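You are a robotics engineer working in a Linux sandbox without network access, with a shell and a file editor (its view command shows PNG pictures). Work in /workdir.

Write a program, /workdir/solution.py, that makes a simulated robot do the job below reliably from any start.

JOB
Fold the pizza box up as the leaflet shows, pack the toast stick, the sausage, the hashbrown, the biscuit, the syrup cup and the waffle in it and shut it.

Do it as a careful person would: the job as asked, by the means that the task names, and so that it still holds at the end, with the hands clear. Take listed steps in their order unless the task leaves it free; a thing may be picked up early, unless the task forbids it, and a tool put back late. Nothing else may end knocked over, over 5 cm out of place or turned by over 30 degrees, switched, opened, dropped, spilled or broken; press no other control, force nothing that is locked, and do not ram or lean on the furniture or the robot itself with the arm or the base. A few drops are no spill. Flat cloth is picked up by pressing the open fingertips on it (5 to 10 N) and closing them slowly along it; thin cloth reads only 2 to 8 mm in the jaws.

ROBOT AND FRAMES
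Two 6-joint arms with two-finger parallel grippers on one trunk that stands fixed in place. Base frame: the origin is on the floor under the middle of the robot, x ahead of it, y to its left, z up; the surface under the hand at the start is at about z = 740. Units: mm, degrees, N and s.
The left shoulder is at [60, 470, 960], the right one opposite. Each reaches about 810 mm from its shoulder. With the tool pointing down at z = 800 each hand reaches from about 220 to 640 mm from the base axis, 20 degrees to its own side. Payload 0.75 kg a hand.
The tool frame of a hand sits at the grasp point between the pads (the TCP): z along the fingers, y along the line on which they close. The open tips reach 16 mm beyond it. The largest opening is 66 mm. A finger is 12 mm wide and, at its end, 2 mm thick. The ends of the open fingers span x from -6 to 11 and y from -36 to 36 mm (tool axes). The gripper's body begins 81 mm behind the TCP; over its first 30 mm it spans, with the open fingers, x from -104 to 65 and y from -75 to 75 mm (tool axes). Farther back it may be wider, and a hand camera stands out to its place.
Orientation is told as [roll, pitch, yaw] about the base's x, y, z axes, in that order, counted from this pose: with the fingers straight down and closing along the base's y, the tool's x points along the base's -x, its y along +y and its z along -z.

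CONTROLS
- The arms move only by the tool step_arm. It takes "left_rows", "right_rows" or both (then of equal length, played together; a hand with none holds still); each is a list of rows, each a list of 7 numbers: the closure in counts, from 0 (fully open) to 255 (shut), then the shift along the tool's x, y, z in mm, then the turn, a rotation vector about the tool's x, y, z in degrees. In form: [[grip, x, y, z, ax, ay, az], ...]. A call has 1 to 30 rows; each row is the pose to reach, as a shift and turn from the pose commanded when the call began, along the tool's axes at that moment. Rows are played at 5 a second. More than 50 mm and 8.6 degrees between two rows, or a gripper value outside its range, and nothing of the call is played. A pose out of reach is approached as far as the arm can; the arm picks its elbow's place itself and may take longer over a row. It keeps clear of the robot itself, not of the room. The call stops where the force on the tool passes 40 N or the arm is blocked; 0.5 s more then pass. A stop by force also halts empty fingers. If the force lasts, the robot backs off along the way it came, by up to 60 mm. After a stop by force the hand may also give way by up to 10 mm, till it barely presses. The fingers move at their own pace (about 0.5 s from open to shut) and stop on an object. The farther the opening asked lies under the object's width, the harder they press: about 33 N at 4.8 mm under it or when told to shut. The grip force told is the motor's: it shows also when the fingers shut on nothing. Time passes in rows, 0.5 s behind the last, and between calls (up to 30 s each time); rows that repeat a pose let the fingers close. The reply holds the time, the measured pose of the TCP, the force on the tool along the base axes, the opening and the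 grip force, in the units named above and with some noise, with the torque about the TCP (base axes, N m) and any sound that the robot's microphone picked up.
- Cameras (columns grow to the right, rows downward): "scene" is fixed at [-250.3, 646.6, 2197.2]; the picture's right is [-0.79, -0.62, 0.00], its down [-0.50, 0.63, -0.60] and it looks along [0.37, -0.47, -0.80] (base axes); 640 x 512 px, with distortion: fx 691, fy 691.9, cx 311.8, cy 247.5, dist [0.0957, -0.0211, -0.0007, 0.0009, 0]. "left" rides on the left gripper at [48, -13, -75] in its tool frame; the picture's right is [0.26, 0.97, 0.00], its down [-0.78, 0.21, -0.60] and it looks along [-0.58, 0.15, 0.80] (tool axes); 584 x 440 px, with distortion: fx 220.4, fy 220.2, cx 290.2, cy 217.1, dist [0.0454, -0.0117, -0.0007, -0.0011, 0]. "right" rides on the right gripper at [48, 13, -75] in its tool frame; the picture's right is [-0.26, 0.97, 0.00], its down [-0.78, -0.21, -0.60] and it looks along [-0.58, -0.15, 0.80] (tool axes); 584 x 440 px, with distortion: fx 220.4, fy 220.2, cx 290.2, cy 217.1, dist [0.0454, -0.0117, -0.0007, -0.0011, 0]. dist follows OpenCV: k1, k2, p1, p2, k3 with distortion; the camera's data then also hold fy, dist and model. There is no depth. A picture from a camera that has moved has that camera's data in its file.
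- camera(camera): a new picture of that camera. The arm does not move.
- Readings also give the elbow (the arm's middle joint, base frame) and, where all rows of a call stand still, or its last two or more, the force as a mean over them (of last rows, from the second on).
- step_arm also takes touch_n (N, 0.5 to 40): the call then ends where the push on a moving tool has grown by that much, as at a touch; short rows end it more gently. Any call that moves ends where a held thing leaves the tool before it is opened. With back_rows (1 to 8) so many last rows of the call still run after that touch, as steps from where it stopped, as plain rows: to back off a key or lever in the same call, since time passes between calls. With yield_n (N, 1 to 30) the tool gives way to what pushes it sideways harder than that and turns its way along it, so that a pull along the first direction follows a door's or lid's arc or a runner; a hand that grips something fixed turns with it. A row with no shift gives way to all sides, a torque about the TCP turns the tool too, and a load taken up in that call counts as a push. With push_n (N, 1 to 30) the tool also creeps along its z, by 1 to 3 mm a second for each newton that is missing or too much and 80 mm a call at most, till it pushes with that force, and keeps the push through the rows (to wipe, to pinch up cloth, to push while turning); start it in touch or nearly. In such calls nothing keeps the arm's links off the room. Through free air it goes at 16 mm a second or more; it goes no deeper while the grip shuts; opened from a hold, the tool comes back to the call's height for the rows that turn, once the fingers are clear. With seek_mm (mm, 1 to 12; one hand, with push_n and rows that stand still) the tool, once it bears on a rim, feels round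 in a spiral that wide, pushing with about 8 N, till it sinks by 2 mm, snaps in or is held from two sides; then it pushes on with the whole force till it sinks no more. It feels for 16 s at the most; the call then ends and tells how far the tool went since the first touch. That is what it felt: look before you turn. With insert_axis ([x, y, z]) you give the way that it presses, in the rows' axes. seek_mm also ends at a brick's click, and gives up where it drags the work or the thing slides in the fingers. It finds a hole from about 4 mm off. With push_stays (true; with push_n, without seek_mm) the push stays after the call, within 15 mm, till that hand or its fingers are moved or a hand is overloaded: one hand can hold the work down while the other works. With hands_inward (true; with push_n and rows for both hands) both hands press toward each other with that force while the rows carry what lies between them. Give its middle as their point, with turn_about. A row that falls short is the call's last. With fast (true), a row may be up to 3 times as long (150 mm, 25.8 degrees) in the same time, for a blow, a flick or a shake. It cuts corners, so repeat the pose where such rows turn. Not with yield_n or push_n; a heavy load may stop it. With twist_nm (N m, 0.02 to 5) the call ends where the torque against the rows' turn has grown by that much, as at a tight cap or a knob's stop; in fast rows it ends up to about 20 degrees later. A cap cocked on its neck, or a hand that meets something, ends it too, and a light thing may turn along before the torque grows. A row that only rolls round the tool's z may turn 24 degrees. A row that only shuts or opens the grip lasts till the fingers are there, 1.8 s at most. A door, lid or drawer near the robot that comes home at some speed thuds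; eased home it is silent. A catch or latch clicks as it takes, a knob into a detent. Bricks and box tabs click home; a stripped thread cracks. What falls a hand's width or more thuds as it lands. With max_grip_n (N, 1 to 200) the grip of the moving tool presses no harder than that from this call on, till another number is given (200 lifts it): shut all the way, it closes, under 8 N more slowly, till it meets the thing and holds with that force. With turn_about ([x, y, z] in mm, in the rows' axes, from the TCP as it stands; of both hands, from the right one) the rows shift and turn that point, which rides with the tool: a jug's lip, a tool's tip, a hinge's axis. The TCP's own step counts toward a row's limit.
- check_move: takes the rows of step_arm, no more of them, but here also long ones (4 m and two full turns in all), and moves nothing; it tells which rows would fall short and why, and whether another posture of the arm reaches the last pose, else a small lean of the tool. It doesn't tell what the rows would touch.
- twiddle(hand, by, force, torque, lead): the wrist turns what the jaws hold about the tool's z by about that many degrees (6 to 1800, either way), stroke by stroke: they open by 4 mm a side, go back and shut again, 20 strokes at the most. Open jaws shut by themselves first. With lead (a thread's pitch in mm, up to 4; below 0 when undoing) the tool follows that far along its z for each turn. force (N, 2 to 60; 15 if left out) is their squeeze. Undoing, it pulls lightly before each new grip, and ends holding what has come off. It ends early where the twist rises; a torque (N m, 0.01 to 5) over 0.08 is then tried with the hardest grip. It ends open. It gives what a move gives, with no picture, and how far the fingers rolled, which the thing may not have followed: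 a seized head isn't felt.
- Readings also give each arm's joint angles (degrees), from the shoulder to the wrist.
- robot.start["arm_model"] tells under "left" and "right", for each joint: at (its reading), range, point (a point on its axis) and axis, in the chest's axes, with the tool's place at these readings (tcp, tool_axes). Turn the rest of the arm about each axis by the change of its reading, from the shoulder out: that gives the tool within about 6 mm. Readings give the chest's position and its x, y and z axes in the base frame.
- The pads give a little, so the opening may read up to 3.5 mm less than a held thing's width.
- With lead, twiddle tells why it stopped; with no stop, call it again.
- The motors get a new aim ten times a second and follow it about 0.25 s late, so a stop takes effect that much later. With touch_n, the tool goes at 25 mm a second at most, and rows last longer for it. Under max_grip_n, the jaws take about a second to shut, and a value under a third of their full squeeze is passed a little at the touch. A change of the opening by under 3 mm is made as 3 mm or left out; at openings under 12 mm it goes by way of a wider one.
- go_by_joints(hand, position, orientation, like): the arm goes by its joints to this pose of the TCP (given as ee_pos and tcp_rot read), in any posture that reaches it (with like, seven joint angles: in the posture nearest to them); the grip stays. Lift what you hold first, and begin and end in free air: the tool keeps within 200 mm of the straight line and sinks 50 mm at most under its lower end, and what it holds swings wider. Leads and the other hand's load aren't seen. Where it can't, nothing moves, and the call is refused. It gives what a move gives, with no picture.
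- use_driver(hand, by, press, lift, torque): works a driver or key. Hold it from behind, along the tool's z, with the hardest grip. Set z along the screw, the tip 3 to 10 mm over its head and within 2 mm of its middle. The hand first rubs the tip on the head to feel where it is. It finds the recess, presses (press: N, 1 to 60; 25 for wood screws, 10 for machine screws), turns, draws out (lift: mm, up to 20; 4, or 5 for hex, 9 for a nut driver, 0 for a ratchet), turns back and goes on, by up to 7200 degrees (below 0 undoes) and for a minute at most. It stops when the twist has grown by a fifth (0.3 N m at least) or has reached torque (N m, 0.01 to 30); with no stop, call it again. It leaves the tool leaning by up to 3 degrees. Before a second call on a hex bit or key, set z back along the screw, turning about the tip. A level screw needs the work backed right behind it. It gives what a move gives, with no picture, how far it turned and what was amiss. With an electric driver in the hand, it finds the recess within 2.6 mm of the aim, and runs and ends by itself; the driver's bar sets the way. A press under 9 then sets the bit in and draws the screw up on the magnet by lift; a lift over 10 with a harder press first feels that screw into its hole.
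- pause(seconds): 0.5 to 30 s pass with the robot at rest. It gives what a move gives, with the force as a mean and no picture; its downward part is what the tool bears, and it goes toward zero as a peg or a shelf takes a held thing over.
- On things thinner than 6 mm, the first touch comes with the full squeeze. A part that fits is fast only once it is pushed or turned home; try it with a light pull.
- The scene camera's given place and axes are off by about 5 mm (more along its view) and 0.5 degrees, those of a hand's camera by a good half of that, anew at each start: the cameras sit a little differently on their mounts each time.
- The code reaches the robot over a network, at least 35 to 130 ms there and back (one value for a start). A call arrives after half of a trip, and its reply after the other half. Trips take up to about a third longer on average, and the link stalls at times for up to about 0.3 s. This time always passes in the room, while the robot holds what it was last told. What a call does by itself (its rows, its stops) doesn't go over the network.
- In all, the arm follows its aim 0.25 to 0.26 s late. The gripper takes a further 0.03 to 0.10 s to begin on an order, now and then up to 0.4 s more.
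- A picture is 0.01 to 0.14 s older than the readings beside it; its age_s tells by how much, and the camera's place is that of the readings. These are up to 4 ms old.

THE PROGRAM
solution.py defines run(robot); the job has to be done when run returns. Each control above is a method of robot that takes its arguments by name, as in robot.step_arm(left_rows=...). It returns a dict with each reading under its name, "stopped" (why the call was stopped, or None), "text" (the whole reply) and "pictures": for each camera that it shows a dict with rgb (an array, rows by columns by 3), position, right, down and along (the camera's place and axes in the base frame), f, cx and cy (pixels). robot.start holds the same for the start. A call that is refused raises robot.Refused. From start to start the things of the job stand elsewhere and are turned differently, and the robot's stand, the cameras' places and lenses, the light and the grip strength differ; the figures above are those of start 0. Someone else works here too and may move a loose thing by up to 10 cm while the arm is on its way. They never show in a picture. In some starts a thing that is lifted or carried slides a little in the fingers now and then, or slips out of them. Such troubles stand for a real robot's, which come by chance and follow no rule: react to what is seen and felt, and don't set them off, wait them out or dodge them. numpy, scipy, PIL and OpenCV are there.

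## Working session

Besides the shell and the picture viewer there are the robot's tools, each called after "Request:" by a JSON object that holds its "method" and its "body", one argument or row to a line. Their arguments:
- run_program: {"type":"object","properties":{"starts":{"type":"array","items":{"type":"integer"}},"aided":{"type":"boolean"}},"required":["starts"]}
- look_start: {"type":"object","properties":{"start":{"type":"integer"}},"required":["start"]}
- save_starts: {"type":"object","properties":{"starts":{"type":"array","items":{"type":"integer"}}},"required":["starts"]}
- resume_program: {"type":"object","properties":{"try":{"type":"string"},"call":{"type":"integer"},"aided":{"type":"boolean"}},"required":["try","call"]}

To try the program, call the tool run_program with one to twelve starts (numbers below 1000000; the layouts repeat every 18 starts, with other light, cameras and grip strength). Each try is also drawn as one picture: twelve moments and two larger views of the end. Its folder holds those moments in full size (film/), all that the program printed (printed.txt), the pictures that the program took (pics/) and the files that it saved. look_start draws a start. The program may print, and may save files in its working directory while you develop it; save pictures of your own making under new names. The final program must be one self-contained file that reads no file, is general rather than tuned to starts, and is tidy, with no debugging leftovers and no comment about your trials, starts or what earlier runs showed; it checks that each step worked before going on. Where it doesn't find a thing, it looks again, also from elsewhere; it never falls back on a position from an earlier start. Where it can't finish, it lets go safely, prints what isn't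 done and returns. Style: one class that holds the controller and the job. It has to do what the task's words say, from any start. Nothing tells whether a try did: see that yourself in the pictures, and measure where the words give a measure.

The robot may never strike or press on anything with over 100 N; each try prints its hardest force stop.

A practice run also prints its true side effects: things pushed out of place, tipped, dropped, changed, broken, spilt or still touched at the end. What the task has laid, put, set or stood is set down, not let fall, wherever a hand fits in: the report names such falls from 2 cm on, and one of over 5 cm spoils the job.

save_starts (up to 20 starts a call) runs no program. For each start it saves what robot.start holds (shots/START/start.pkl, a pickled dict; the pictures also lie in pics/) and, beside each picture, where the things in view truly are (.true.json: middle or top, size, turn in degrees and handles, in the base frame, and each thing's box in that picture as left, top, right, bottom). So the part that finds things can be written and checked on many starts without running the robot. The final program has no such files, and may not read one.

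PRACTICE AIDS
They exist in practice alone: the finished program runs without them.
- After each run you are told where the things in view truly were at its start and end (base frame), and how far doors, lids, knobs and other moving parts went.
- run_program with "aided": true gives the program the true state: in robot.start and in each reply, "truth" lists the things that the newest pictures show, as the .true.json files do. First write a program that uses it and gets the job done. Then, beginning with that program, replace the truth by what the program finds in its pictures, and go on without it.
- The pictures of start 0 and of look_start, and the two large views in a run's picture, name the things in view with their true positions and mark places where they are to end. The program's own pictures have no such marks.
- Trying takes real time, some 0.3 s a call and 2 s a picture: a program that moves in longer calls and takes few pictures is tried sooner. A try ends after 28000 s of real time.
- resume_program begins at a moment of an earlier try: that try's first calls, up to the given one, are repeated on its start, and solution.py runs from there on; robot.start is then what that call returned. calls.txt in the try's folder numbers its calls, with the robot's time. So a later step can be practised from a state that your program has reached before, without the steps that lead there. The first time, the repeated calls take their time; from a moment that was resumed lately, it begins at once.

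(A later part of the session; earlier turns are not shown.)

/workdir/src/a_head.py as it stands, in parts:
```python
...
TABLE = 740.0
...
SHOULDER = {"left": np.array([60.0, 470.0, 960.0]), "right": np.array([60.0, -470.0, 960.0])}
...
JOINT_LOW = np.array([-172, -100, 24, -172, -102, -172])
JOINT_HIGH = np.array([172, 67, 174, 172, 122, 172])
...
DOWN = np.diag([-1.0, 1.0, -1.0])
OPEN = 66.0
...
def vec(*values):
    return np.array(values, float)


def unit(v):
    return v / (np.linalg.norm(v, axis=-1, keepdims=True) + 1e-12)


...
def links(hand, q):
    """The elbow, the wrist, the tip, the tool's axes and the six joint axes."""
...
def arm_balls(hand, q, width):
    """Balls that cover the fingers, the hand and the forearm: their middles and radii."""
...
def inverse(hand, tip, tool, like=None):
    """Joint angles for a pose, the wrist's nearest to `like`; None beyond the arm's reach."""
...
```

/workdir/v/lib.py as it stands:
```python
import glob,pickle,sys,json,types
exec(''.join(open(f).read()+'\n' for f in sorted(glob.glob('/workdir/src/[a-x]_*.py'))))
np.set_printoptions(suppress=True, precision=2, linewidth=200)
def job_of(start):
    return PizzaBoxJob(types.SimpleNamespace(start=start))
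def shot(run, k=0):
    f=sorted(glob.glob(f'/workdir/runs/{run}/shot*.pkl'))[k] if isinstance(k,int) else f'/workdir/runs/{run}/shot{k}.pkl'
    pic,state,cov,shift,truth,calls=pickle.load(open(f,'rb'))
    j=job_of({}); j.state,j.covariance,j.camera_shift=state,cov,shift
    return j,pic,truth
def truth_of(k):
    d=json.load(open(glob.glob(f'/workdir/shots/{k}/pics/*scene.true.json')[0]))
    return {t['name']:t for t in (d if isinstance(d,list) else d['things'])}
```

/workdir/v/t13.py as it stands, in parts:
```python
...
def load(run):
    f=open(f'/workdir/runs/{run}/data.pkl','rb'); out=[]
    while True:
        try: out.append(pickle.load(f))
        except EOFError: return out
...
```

View /workdir/v/a.png

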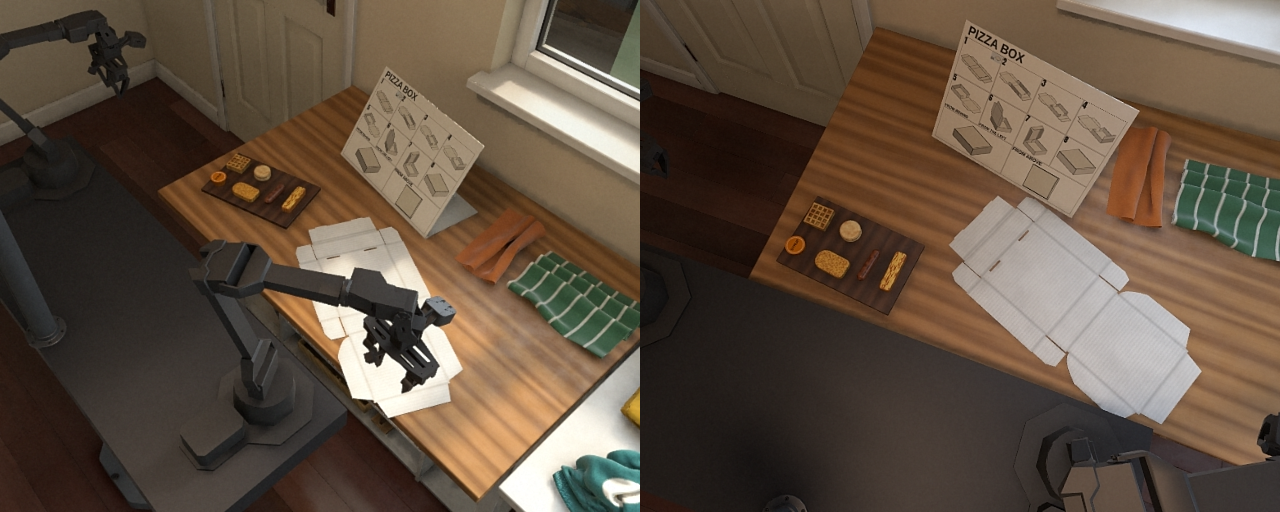

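```bash
cd /workdir; python3 - <<'E'
import glob,pickle,numpy as np
out={}
for f in glob.glob('shots/*/start.pkl'):
    out[int(f.split('/')[1])]=pickle.load(open(f,'rb'))['pictures']['scene']['position']
for d in glob.glob('runs/07*_start*'):
    fs=sorted(glob.glob(d+'/shot0004.pkl'))
    if fs: out[int(d.split('start')[1])]=pickle.load(open(fs[0],'rb'))[0]['position']
print(' '.join(f"{k}({k%18}):{int(v[0])},{int(v[1])},{int(v[2])}" for k,v in sorted(out.items(),key=lambda kv:(kv[0]%18,kv[0]))))
E
grep -n "park\|PARKED" src/*.py | cut -c1-150
```

```text
0(0):-250,646,2197 198(0):-7,-555,2123 1(1):156,-229,1846 199(1):147,-186,1852 217(1):37,-68,1848 2(2):257,-183,1872 200(2):-40,305,1598 3(3):41,-311,2210 219(3):29,-562,2152 4(4):83,-247,1834 202(4):65,-126,1994 220(4):-440,-890,1614 5(5):83,-135,2148 203(5):251,-271,1824 6(6):104,-457,2138 204(6):-28,-110,2140 7(7):-18,-482,2138 205(7):157,-354,1841 8(8):151,-385,1872 206(8):11,-427,2196 224(8):-63,-392,2178 9(9):80,-464,1841 207(9):21,-321,1848 225(9):58,-225,1867 10(10):121,-284,1850 226(10):122,-351,1848 11(11):229,-489,1820 209(11):245,-371,1852 227(11):274,105,1822 12(12):273,-265,1875 228(12):301,-254,1882 13(13):175,-315,1861 211(13):289,-81,1890 229(13):-352,-1101,2162 14(14):249,-200,1839 230(14):74,734,1760 15(15):108,-665,2118 231(15):207,-352,1830 16(16):161,-229,1833 214(16):68,-516,2104 17(17):412,-515,1821 233(17):205,-254,2009
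src/a_head.py:38:PARKED = {"left": np.array([290.0, 470.0, 1000.0]), "right": np.array([190.0, -700.0, 1060.0])}
src/b_motion.py:194:        robot's frame or the other hand, which is parked for work done alone."""
src/b_motion.py:196:        other = hull(*((PARKED[other], DOWN) if alone else self.pose(other)))
src/c_wplace.py:17:    def park(self, hand):
src/c_wplace.py:18:        if np.linalg.norm(self.pose(hand)[0] - PARKED[hand]) > 30:
src/c_wplace.py:19:            self.travel(hand, PARKED[hand], DOWN, OPEN)
src/c_wplace.py:33:        self.park("left")
src/c_wplace.py:37:                self.park("right")
src/d_fold.py:212:            elif np.linalg.norm(tip - PARKED[hand]) > 30:
src/f_food.py:94:            self.park(hand)
src/f_food.py:292:                self.park("right")
src/x_job.py:9:        self.play({hand: self.track(hand, [(PARKED[hand], DOWN)], 45) for hand in HANDS})
src/x_job.py:48:        self.park("right")
src/x_job.py:76:        self.park("right")
```

```bash
cd /workdir; cat src/f_food.py
```

```text
    # ------------------------------------------------------------------ finding the foods

    def solids(self, panels=CREASES, foods=()):
        """These panels and foods as slabs: axes, middles, sizes and corner radii."""
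        poses, slabs = panel_poses(self.state), []
        for name in panels:
            low, high = np.min(PANELS[name][3], 0), np.max(PANELS[name][3], 0)
            rotation, shift = poses[name]
            slabs.append((rotation, rotation @ vec(*(low + high) / 2, CARD / 2) + shift, vec(*high - low, CARD), 0))
        for name in foods:
            pose, (size, corner, *_) = self.things[name], THINGS[name]
            slabs.append((turn(Z * pose[3]), pose[:3] + Z * size[2] / 2, size, corner))
        return [np.array(part, float) for part in zip(*slabs)]

    def ground(self, place):
        """The height of what lies under a place: the box's floor, the board or the table."""
        if np.abs(self.local(vec(*place[:2], 0))[:2]).max() < 98:
            return TABLE + CARD
        board, size = self.things["board"], THINGS["board"].size
        return TABLE + size[2] * (outline_distance((vec(*place[:2], 0) - board[:3]) @ turn(Z * board[3]), size, 0) < 0)

    @staticmethod
    def colours(rgb, blur):
        """A picture's redness, yellowness and brightness."""
        red, green, blue = cv2.split(np.log(cv2.GaussianBlur(rgb.astype(np.float32), (0, 0), blur) + 8))
        return np.stack([red - green, green - blue, green], -1)

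    def match(self, name, picture, near, span):
        """The best match, within a span of a place, of a thing that lies at that place's height: score and pose."""
        (size, corner, tint, grain, glares), wood = THINGS[name], self.wood[picture["name"]]
        scale = 5.0 if name == "board" else 2.5 if span > 200 else 1.25
        half = int(np.hypot(*size[:2]) / 2 / scale) + 5
        origin = near[:2] - span - half * scale
        view = self.top_view(picture, near[2] + size[2] - (9 if name == "sausage" else 2), origin,
                             [2 * (span + half * scale)] * 2, scale)
        colours = np.minimum(self.colours(view, 1.6 / scale) - wood, VIVID)

        def likeness(colour, spread):
            return np.exp(-0.5 * (((colours - np.minimum(colour, VIVID)) / spread) ** 2).sum(-1))

        alike = (np.max([likeness(glazed(tint, wood, glare), (0.075, 0.2, 0.45)) for glare in glares], 0)
                 * (1 - likeness(0, (0.06, 0.09, 0.3))))
        rough = np.abs(self.colours(view, 1.2 / scale) - self.colours(view, 4 / scale))[..., 2]
        rough = cv2.GaussianBlur(rough, (0, 0), 6 / scale)[half:-half, half:-half]
        unlike = 0.25 * excess(np.abs(np.log((rough + 0.01) / (grain + 0.01))) - 0.45) * (name != "board")
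        grid = np.stack(np.meshgrid(*[np.arange(-half, half + 1) * scale] * 2, indexing="ij"), -1)
        best = (-np.inf,)
        for yaw in np.arange(0, symmetry(name), 3 if symmetry(name) > 15 else 15):
            distance = outline_distance(grid @ turn(Z * yaw)[:2, :2], size, corner)
            inside = np.clip(0.5 - distance / scale, 0, 1) * (distance > -28)
            rim = (distance > 1) & (distance < 5 + 2 * scale)
            score = cv2.matchTemplate(np.float32(alike), np.float32(inside / inside.sum() - rim / rim.sum()),
                                      cv2.TM_CCORR) - unlike
            row, column = np.unravel_index(score.argmax(), score.shape)
            best = max(best, (score.max(), yaw, row, column))
        score, yaw, row, column = best
        return score, vec(*origin + (vec(row, column) + half) * scale, near[2], yaw)

    def sight(self, name, picture, near, span):
        """Looks for a food in a picture, about a place; notes where it lies and tells whether it was seen."""
        score, pose = self.match(name, picture, vec(*near[:2], self.ground(near)), span)
        if pose[2] != self.ground(pose):
            score, pose = self.match(name, picture, vec(*pose[:2], self.ground(pose)), 25)
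        self.spotted(name, picture, score, pose)
        seen = score > max(0.2, *(self.match(other, picture, pose, 25)[0] for other in PACKING if other != name))
        if seen:
            self.things[name] = pose
        return seen

    def sight_closely(self, hand, name, near):
        """Looks for a food under a hand. Glare may hide it, so the hand also looks from a little aside."""
        tip, tool = forward(hand, self.aim[hand])
        inward = unit((SHOULDER[hand] - tip) * [1, 1, 0])
        for aside in (0 * Z, 45 * inward + 10 * Z, 25 * inward + 45 * np.cross(Z, inward) + 25 * Z):
            if aside.any():
                self.move(hand, (tip + aside, tool))
            if self.sight(name, self.shoot(hand), near, 125):
                return
        if not self.sight(name, self.shoot("scene"), near, 125):
            raise Failed(f"the {name} isn't where it was")

    def sight_tray(self, picture):
        """Finds the box as this picture's camera sees it; the foods in it go along."""
        inside = {name: (self.local(pose[:3]), pose[3] - self.state[BOX][2])
                  for name, pose in self.things.items() if name in PACKING and pose[2] == TABLE + CARD}
        self.forget(BOX, [6, 6, 2])
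        self.observe(picture, least=30)
        self.things.update({name: vec(*self.at(*place), yaw + self.state[BOX][2]) for name, (place, yaw) in inside.items()})

    def survey_foods(self, names):
        """Finds the board and these foods anywhere within reach: with the scene camera, else with the left hand's."""
        for hand in HANDS:
            self.park(hand)
        picture, middle = self.shoot("scene"), vec(470, 60, TABLE)
        self.sight_tray(picture)
        self.things["board"] = self.match("board", picture, middle, 370)[1]
        missing = [name for name in names if not self.sight(name, picture, middle, 450)]
        tray, board = self.at(0, 0, 0), self.things["board"][:3]
        for place in (tray, (tray + board) / 2, board):
            if missing:
                self.overlook(place)
                picture = self.shoot("left")
                missing = [name for name in missing if not self.sight(name, picture, place, 190)]
        if missing:
            raise Failed(f"the {missing[0]} can't be found")

    def overlook(self, place):
        """Brings the left hand's camera over a place, or as near to it as it gets."""
        radial = (place - SHOULDER["left"]) * [1, 1, 0]
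        tip = SHOULDER["left"] + unit(radial) * np.clip(np.linalg.norm(radial) + 15, 330, 625)
        heading = np.degrees(np.arctan2(radial[1], radial[0]))
        self.travel("left", vec(max(tip[0], BEAM + 90), tip[1], TABLE + 150),
                    turn(Z * heading) @ turn(Y * -16) @ DOWN, OPEN)

    # ------------------------------------------------------------------ packing

    @staticmethod
    def holding(name, pose, grip, height=0.0):
        """The hand's pose when it holds a food: turned about it, leaning along it and rolled across it."""
        (yaw, lean, roll), (_, width, thickness) = grip, THINGS[name].size
        tool = turn(Z * (pose[3] + yaw)) @ turn(X * roll) @ turn(Y * lean) @ DOWN
        lowest = 4 + abs(lean) / 14 + abs(tool[2, 1]) * width / 2
        return pose[:3] + Z * (thickness / 2 + height) + tool[:, 2] * (thickness / 2 - lowest) / -tool[2, 2], tool

    def grips(self, hand, name, pose, spare):
        """For each lean, a hand's cheapest grip on a food at a pose, with its cost. The jaws are that much
        wider than the food."""
        solids = self.solids(foods=[other for other in PACKING if other != name])
        width = THINGS[name].size[1]
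        rolls = np.array([0, 1, -1] if symmetry(name) > 15 else [0]) * min(350 / width, 13)

        def cost(grip):
            tip, tool = self.holding(name, pose, grip)
            strain = self.strain(hand, [(tip, tool), (vec(*tip[:2], CARRY + 4), tool)], alone=True)
            if strain == np.inf:
                return strain
            gap = clearance(*arm_balls(hand, inverse(hand, tip, tool), min(width + spare, OPEN)), solids)
            return strain / 2 + abs(grip[1]) / 4 + 35 * bool(grip[2]) + 6 * excess(2 - gap) + 15 * excess(-3 - gap)

        return {lean: min((cost(grip), grip) for grip in product(range(0, 360, symmetry(name)), [lean], rolls))
                for lean in (0, 12, -12, 22, -22, 32, -32, 40)}

    @staticmethod
    def core(name, pose):
        """Balls that fill a food at a pose: their middles and their radius."""
        length, width, height = THINGS[name].size
        return pose[:3] + Z * height / 2 + np.outer([-1, 0, 1], turn(Z * pose[3])[:, 0] * (length - width) / 2), width / 2

    def stopovers(self, name):
        """Free poses between the arms, where one can set a food down for the other."""
        length, width, _ = THINGS[name].size
        solids = self.solids(foods=[other for other in PACKING if other != name])
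        places = sorted(product(range(280, 600, 30), range(-240, 241, 30)),
                        key=lambda place: max(np.hypot(*(place - SHOULDER[hand][:2])) for hand in HANDS))
        found = []
        for place, yaw in product(places, range(0, symmetry(name), 45)):
            pose, axes = vec(*place, self.ground(place), yaw), turn(Z * yaw)
            corners = [pose[:3] + axes @ vec(a * (length / 2 + 4), b * (width / 2 + 14), 0) for a, b in product((1, -1), (1, -1))]
            firm = pose[2] > TABLE or min(on_map(self.room, np.array(corners)).min(), on_map(self.support, np.array(corners)).min() - 25) > 0
            if firm and all(self.ground(corner) == pose[2] for corner in corners) and clearance(*self.core(name, pose), solids) > 14:
                found.append(pose)
                if len(found) == 30:
                    break
        return found

    def slot(self, name):
        return vec(*self.at(*PACKING[name], CARD), self.state[BOX][2] + 90)

    def plan_transfer(self, name, waiting):
        """The cheapest way of bringing a food to its place, or to a stopover from which it can be brought there.
        There is none while another waiting food lies in that place."""
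        def grips(pose, spare):
            return {hand: self.grips(hand, name, pose, spare) for hand in HANDS}

        def best(takes, puts, goal):
            return min((Transfer(cost + puts[hand][lean][0], name, hand, grip, puts[hand][lean][1], goal)
                        for hand in HANDS for lean, (cost, grip) in takes[hand].items()), key=lambda plan: plan.cost)

        if any(clearance(*self.core(name, self.slot(name)), self.solids((), [other])) < 3 for other in waiting if other != name):
            return Transfer(np.inf, name, *[None] * 4)
        takes, puts = grips(self.things[name], 16), grips(self.slot(name), 7)
        plans = [best(takes, puts, self.slot(name))]
        if plans[0].cost > 40 + sum(min(cost for hand in HANDS for cost, _ in ways[hand].values()) for ways in (takes, puts)):
            for pose in self.stopovers(name):
                there = grips(pose, 16)
                first = best(takes, there, pose)
                plans.append(first._replace(cost=first.cost + 40 + best(there, puts, pose).cost))
        return min(plans, key=lambda plan: plan.cost)

    def next_transfer(self, names):
        """The plan for the first of these foods that is easy to pack, else for the easiest."""
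        plans = []
        for name in names:
            plans.append(self.plan_transfer(name, names))
            if plans[-1].cost < 190:
                break
        plan = min(plans, key=lambda plan: plan.cost)
        if plan.cost == np.inf:
            raise Failed(f"the {plan.name} is out of reach")
        return plan

    def pick_up(self, plan):
        """Takes a food, unless the hand's camera shows that it doesn't lie where the plan has it; tells which."""
        name, hand = plan.name, plan.hand
        expected, width = self.things[name], THINGS[name].size[1]
        tip, tool = self.holding(name, expected, plan.take)
        self.travel(hand, vec(*tip[:2], CARRY + 4), tool, OPEN, height=CARRY + 4)
        self.sight_closely(hand, name, expected)
        pose = self.things[name]
        pose[3] = expected[3] + wrap(pose[3] - expected[3], symmetry(name)) * (symmetry(name) > 15)
        holding = partial(self.holding, name, pose, plan.take)
        if np.linalg.norm(pose[:3] - expected[:3]) > 28 or abs(pose[3] - expected[3]) > 14 or not self.reaches(hand, *holding(), 1):
            return False
        self.move(hand, (*holding(45), min(width + 18, OPEN)), holding(26), speed=12)
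        self.settle(hand)
        self.move(hand, holding(), speed=7)
        self.settle(hand, tries=2)
        self.squeeze = 4.0
        self.grip(hand, 0, rows=6)
        self.tell("gripped " + name, hand)
        if abs(self.opening(hand) - width) > 8:
            raise Failed(f"the {name} isn't between the fingers")
        self.carrying = True
        return True

    def carry(self, hand, pose, name, grip):
        """Brings the food that a hand holds over a pose, sets it down there and rises."""
        holding = partial(self.holding, name, pose, grip)
        tip, tool = holding()
        self.travel(hand, vec(*tip[:2], CARRY), tool, height=CARRY)
        self.move(hand, holding(55), holding(30), speed=12)
        self.settle(hand)
        self.move(hand, holding(1.5), speed=6)
        self.settle(hand, tries=2)
        self.tell("lowered " + name, hand)
        self.carrying, self.things[name] = False, pose
        self.grip(hand, min(self.opening(hand) + 8, OPEN), rows=3)
        self.move(hand, holding(26), speed=7)
        self.move(hand, holding(55), (*holding(CARRY - pose[2]), OPEN), speed=15)

    def transfer(self, plan):
        """Carries a food to its place in the box or to a stopover, and sees where it has come to lie; tells
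        whether it was set down. On trouble, a food that is still held goes back to where it came from."""
        _, name, hand, take, put, goal = plan
        if np.array_equal(goal, self.slot(name)):
            tip, tool = self.holding(name, goal, put)
            self.travel(hand, vec(*tip[:2], CARRY + 25), tool, OPEN, height=CARRY + 25)
            with suppress(Failed):
                self.sight_tray(self.shoot(hand))
            goal = self.slot(name)
        if not self.pick_up(plan):
            return False
        origin = self.things[name]
        try:
            self.move(hand, self.holding(name, origin, take, 20), speed=7)
            self.carry(hand, goal, name, put)
        except Failed:
            if self.carrying and self.opening(hand) > THINGS[name].size[1] - 10:
                self.carry(hand, origin, name, take)
            raise
        finally:
            self.carrying = False
        self.sight_closely(hand, name, goal)
        return True

    def packed(self, name, tolerance):
        """Whether a food lies that near to its place, and clear of where the wings and the flap go."""
        pose, (size, corner, *_) = self.things[name], THINGS[name]
        axes = turn(Z * (pose[3] - self.state[BOX][2]))[:2, :2]
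        extent = np.abs(axes) @ (vec(*size[:2]) / 2 - corner) + corner
        return (np.linalg.norm(pose[:2] - self.slot(name)[:2]) < tolerance
                and np.all(np.abs(self.local(pose[:3])[:2] + [0, 8]) + extent < [84, 94]))

    def pack(self):
        """Packs the foods one by one. Before each, the box and the waiting foods are looked for anew."""
        tries, laid = dict.fromkeys(PACKING, 0), set()

        def waiting():
            return [name for name in PACKING if name not in laid or not self.packed(name, 10 if tries[name] < 4 else 25)]

        def pack_next():
            self.survey_foods(waiting())
            if waiting():
                plan = self.next_transfer(waiting())
                self.log("plan", round(plan.cost), plan.name, plan.hand, vec(*plan.take), vec(*plan.put), self.local(plan.goal[:3]))
                tries[plan.name] += 1
                laid.discard(plan.name)
                if self.transfer(plan):
                    laid.add(plan.name)
            if not waiting():
                self.park("right")
                self.overlook(self.at(0, 0, 0))
                picture = self.shoot("left")
                self.sight_tray(picture)
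                for name in PACKING:
                    self.sight(name, picture, self.things[name], 30)

        while waiting():
            if max(tries[name] for name in waiting()) > 6:
                raise Failed(f"the {max(waiting(), key=tries.get)} isn't packed")
            self.attempt(pack_next, tries=4)
```

```bash
cd /workdir; cat > v/t23.py <<'E'
exec(open('/workdir/v/lib.py').read())
cams=[(-250,646,2197),(-40,305,1598),(-440,-890,1614),(274,105,1822),(-352,-1101,2162),(74,734,1760),(108,-665,2118),(412,-515,1821),(150,-250,1850),(-18,-482,2138)]
pts=np.array([(x,y,TABLE) for x in range(240,600,20) for y in range(-560,360,20)],float)
def hid(hand,tip,cam):
    r=(vec(*tip)-SHOULDER[hand]); q=inverse(hand,vec(*tip),DOWN)
    if q is None or (np.minimum(q-JOINT_LOW,JOINT_HIGH-q)).min()<4: return -1
    el,wr,_,_,_=links(hand,q); m,rad=arm_balls(hand,q,OPEN)
    m=np.vstack([m,np.linspace(SHOULDER[hand],el,6),np.linspace(wr,vec(*tip)+Z*100,3)]); rad=np.r_[rad,np.full(9,45)]
    ray=unit(pts-cam); d=m-cam
    off=np.linalg.norm(d[None]-(ray@d.T)[...,None]*ray[:,None],axis=2)
    return round(100*(off<rad).any(1).mean())
for hand,c in (('left',[(290,470,1000),(190,700,1060),(220,620,1060),(250,470,1150),(230,280,1100),(60,760,1060)]),('right',[(190,-700,1060),(290,-470,1000),(60,-760,1060),(330,-700,1000),(230,-280,1100),(-100,-700,1060),(420,-700,950)])):
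    for tip in c: print(hand,tip,[hid(hand,tip,vec(*cam)) for cam in cams])
E
python3 v/t23.py
```

```text
left (290, 470, 1000) [4, 0, 0, 0, 0, 22, 0, 0, 0, 0]
left (190, 700, 1060) [1, 0, 0, 0, 0, 0, 0, 0, 0, 0]
left (220, 620, 1060) [1, 0, 0, 0, 0, 3, 0, 0, 0, 0]
left (250, 470, 1150) [8, 0, 0, 0, 0, 38, 0, 0, 0, 0]
left (230, 280, 1100) [22, 13, 0, 0, 0, 40, 0, 0, 0, 0]
left (60, 760, 1060) [1, 0, 0, 0, 0, 0, 0, 0, 0, 0]
right (190, -700, 1060) [0, 0, 24, 0, 36, 0, 0, 0, 0, 0]
right (290, -470, 1000) [0, 0, 28, 0, 24, 0, 12, 5, 4, 14]
right (60, -760, 1060) [0, 0, 25, 0, 26, 0, 0, 0, 0, 0]
right (330, -700, 1000) [0, 0, 18, 0, 26, 0, 3, 0, 0, 1]
right (230, -280, 1100) [0, 0, 21, 2, 25, 0, 14, 1, 15, 18]
right (-100, -700, 1060) [0, 0, 51, 0, 10, 0, 0, 0, 0, 0]
right (420, -700, 950) [0, 0, 16, 0, 19, 0, 6, 0, 0, 2]
```

```bash
cd /workdir; wc -l src/*.py; cat mk.sh; ls runs | tail -5
```

```text
   335 src/a_head.py
   271 src/b_motion.py
   325 src/c_vision.py
   156 src/c_wplace.py
   281 src/d_fold.py
   357 src/e_walls.py
   302 src/f_food.py
   103 src/x_job.py
   159 src/z_dev.py
  2289 total
#!/bin/bash
# usage: mk.sh experiment.py [resume mark files...]
cd /workdir
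e=$1; shift
R="["; for m in "$@"; do R="$R'/workdir/$m',"; done; R="$R]"
{ cat src/[a-x]_*.py; echo; echo "RESUME = $R"; cat src/z_dev.py; echo; cat exp/common.py; echo; cat exp/$e; } > solution.py
python3 -m py_compile solution.py
for m in "$@"; do python3 -c "
import pickle;print('$m: resume at call',pickle.load(open('$m','rb'))['calls'])"; done
date
077_start228
077_start229
077_start230
077_start231
077_start233
```

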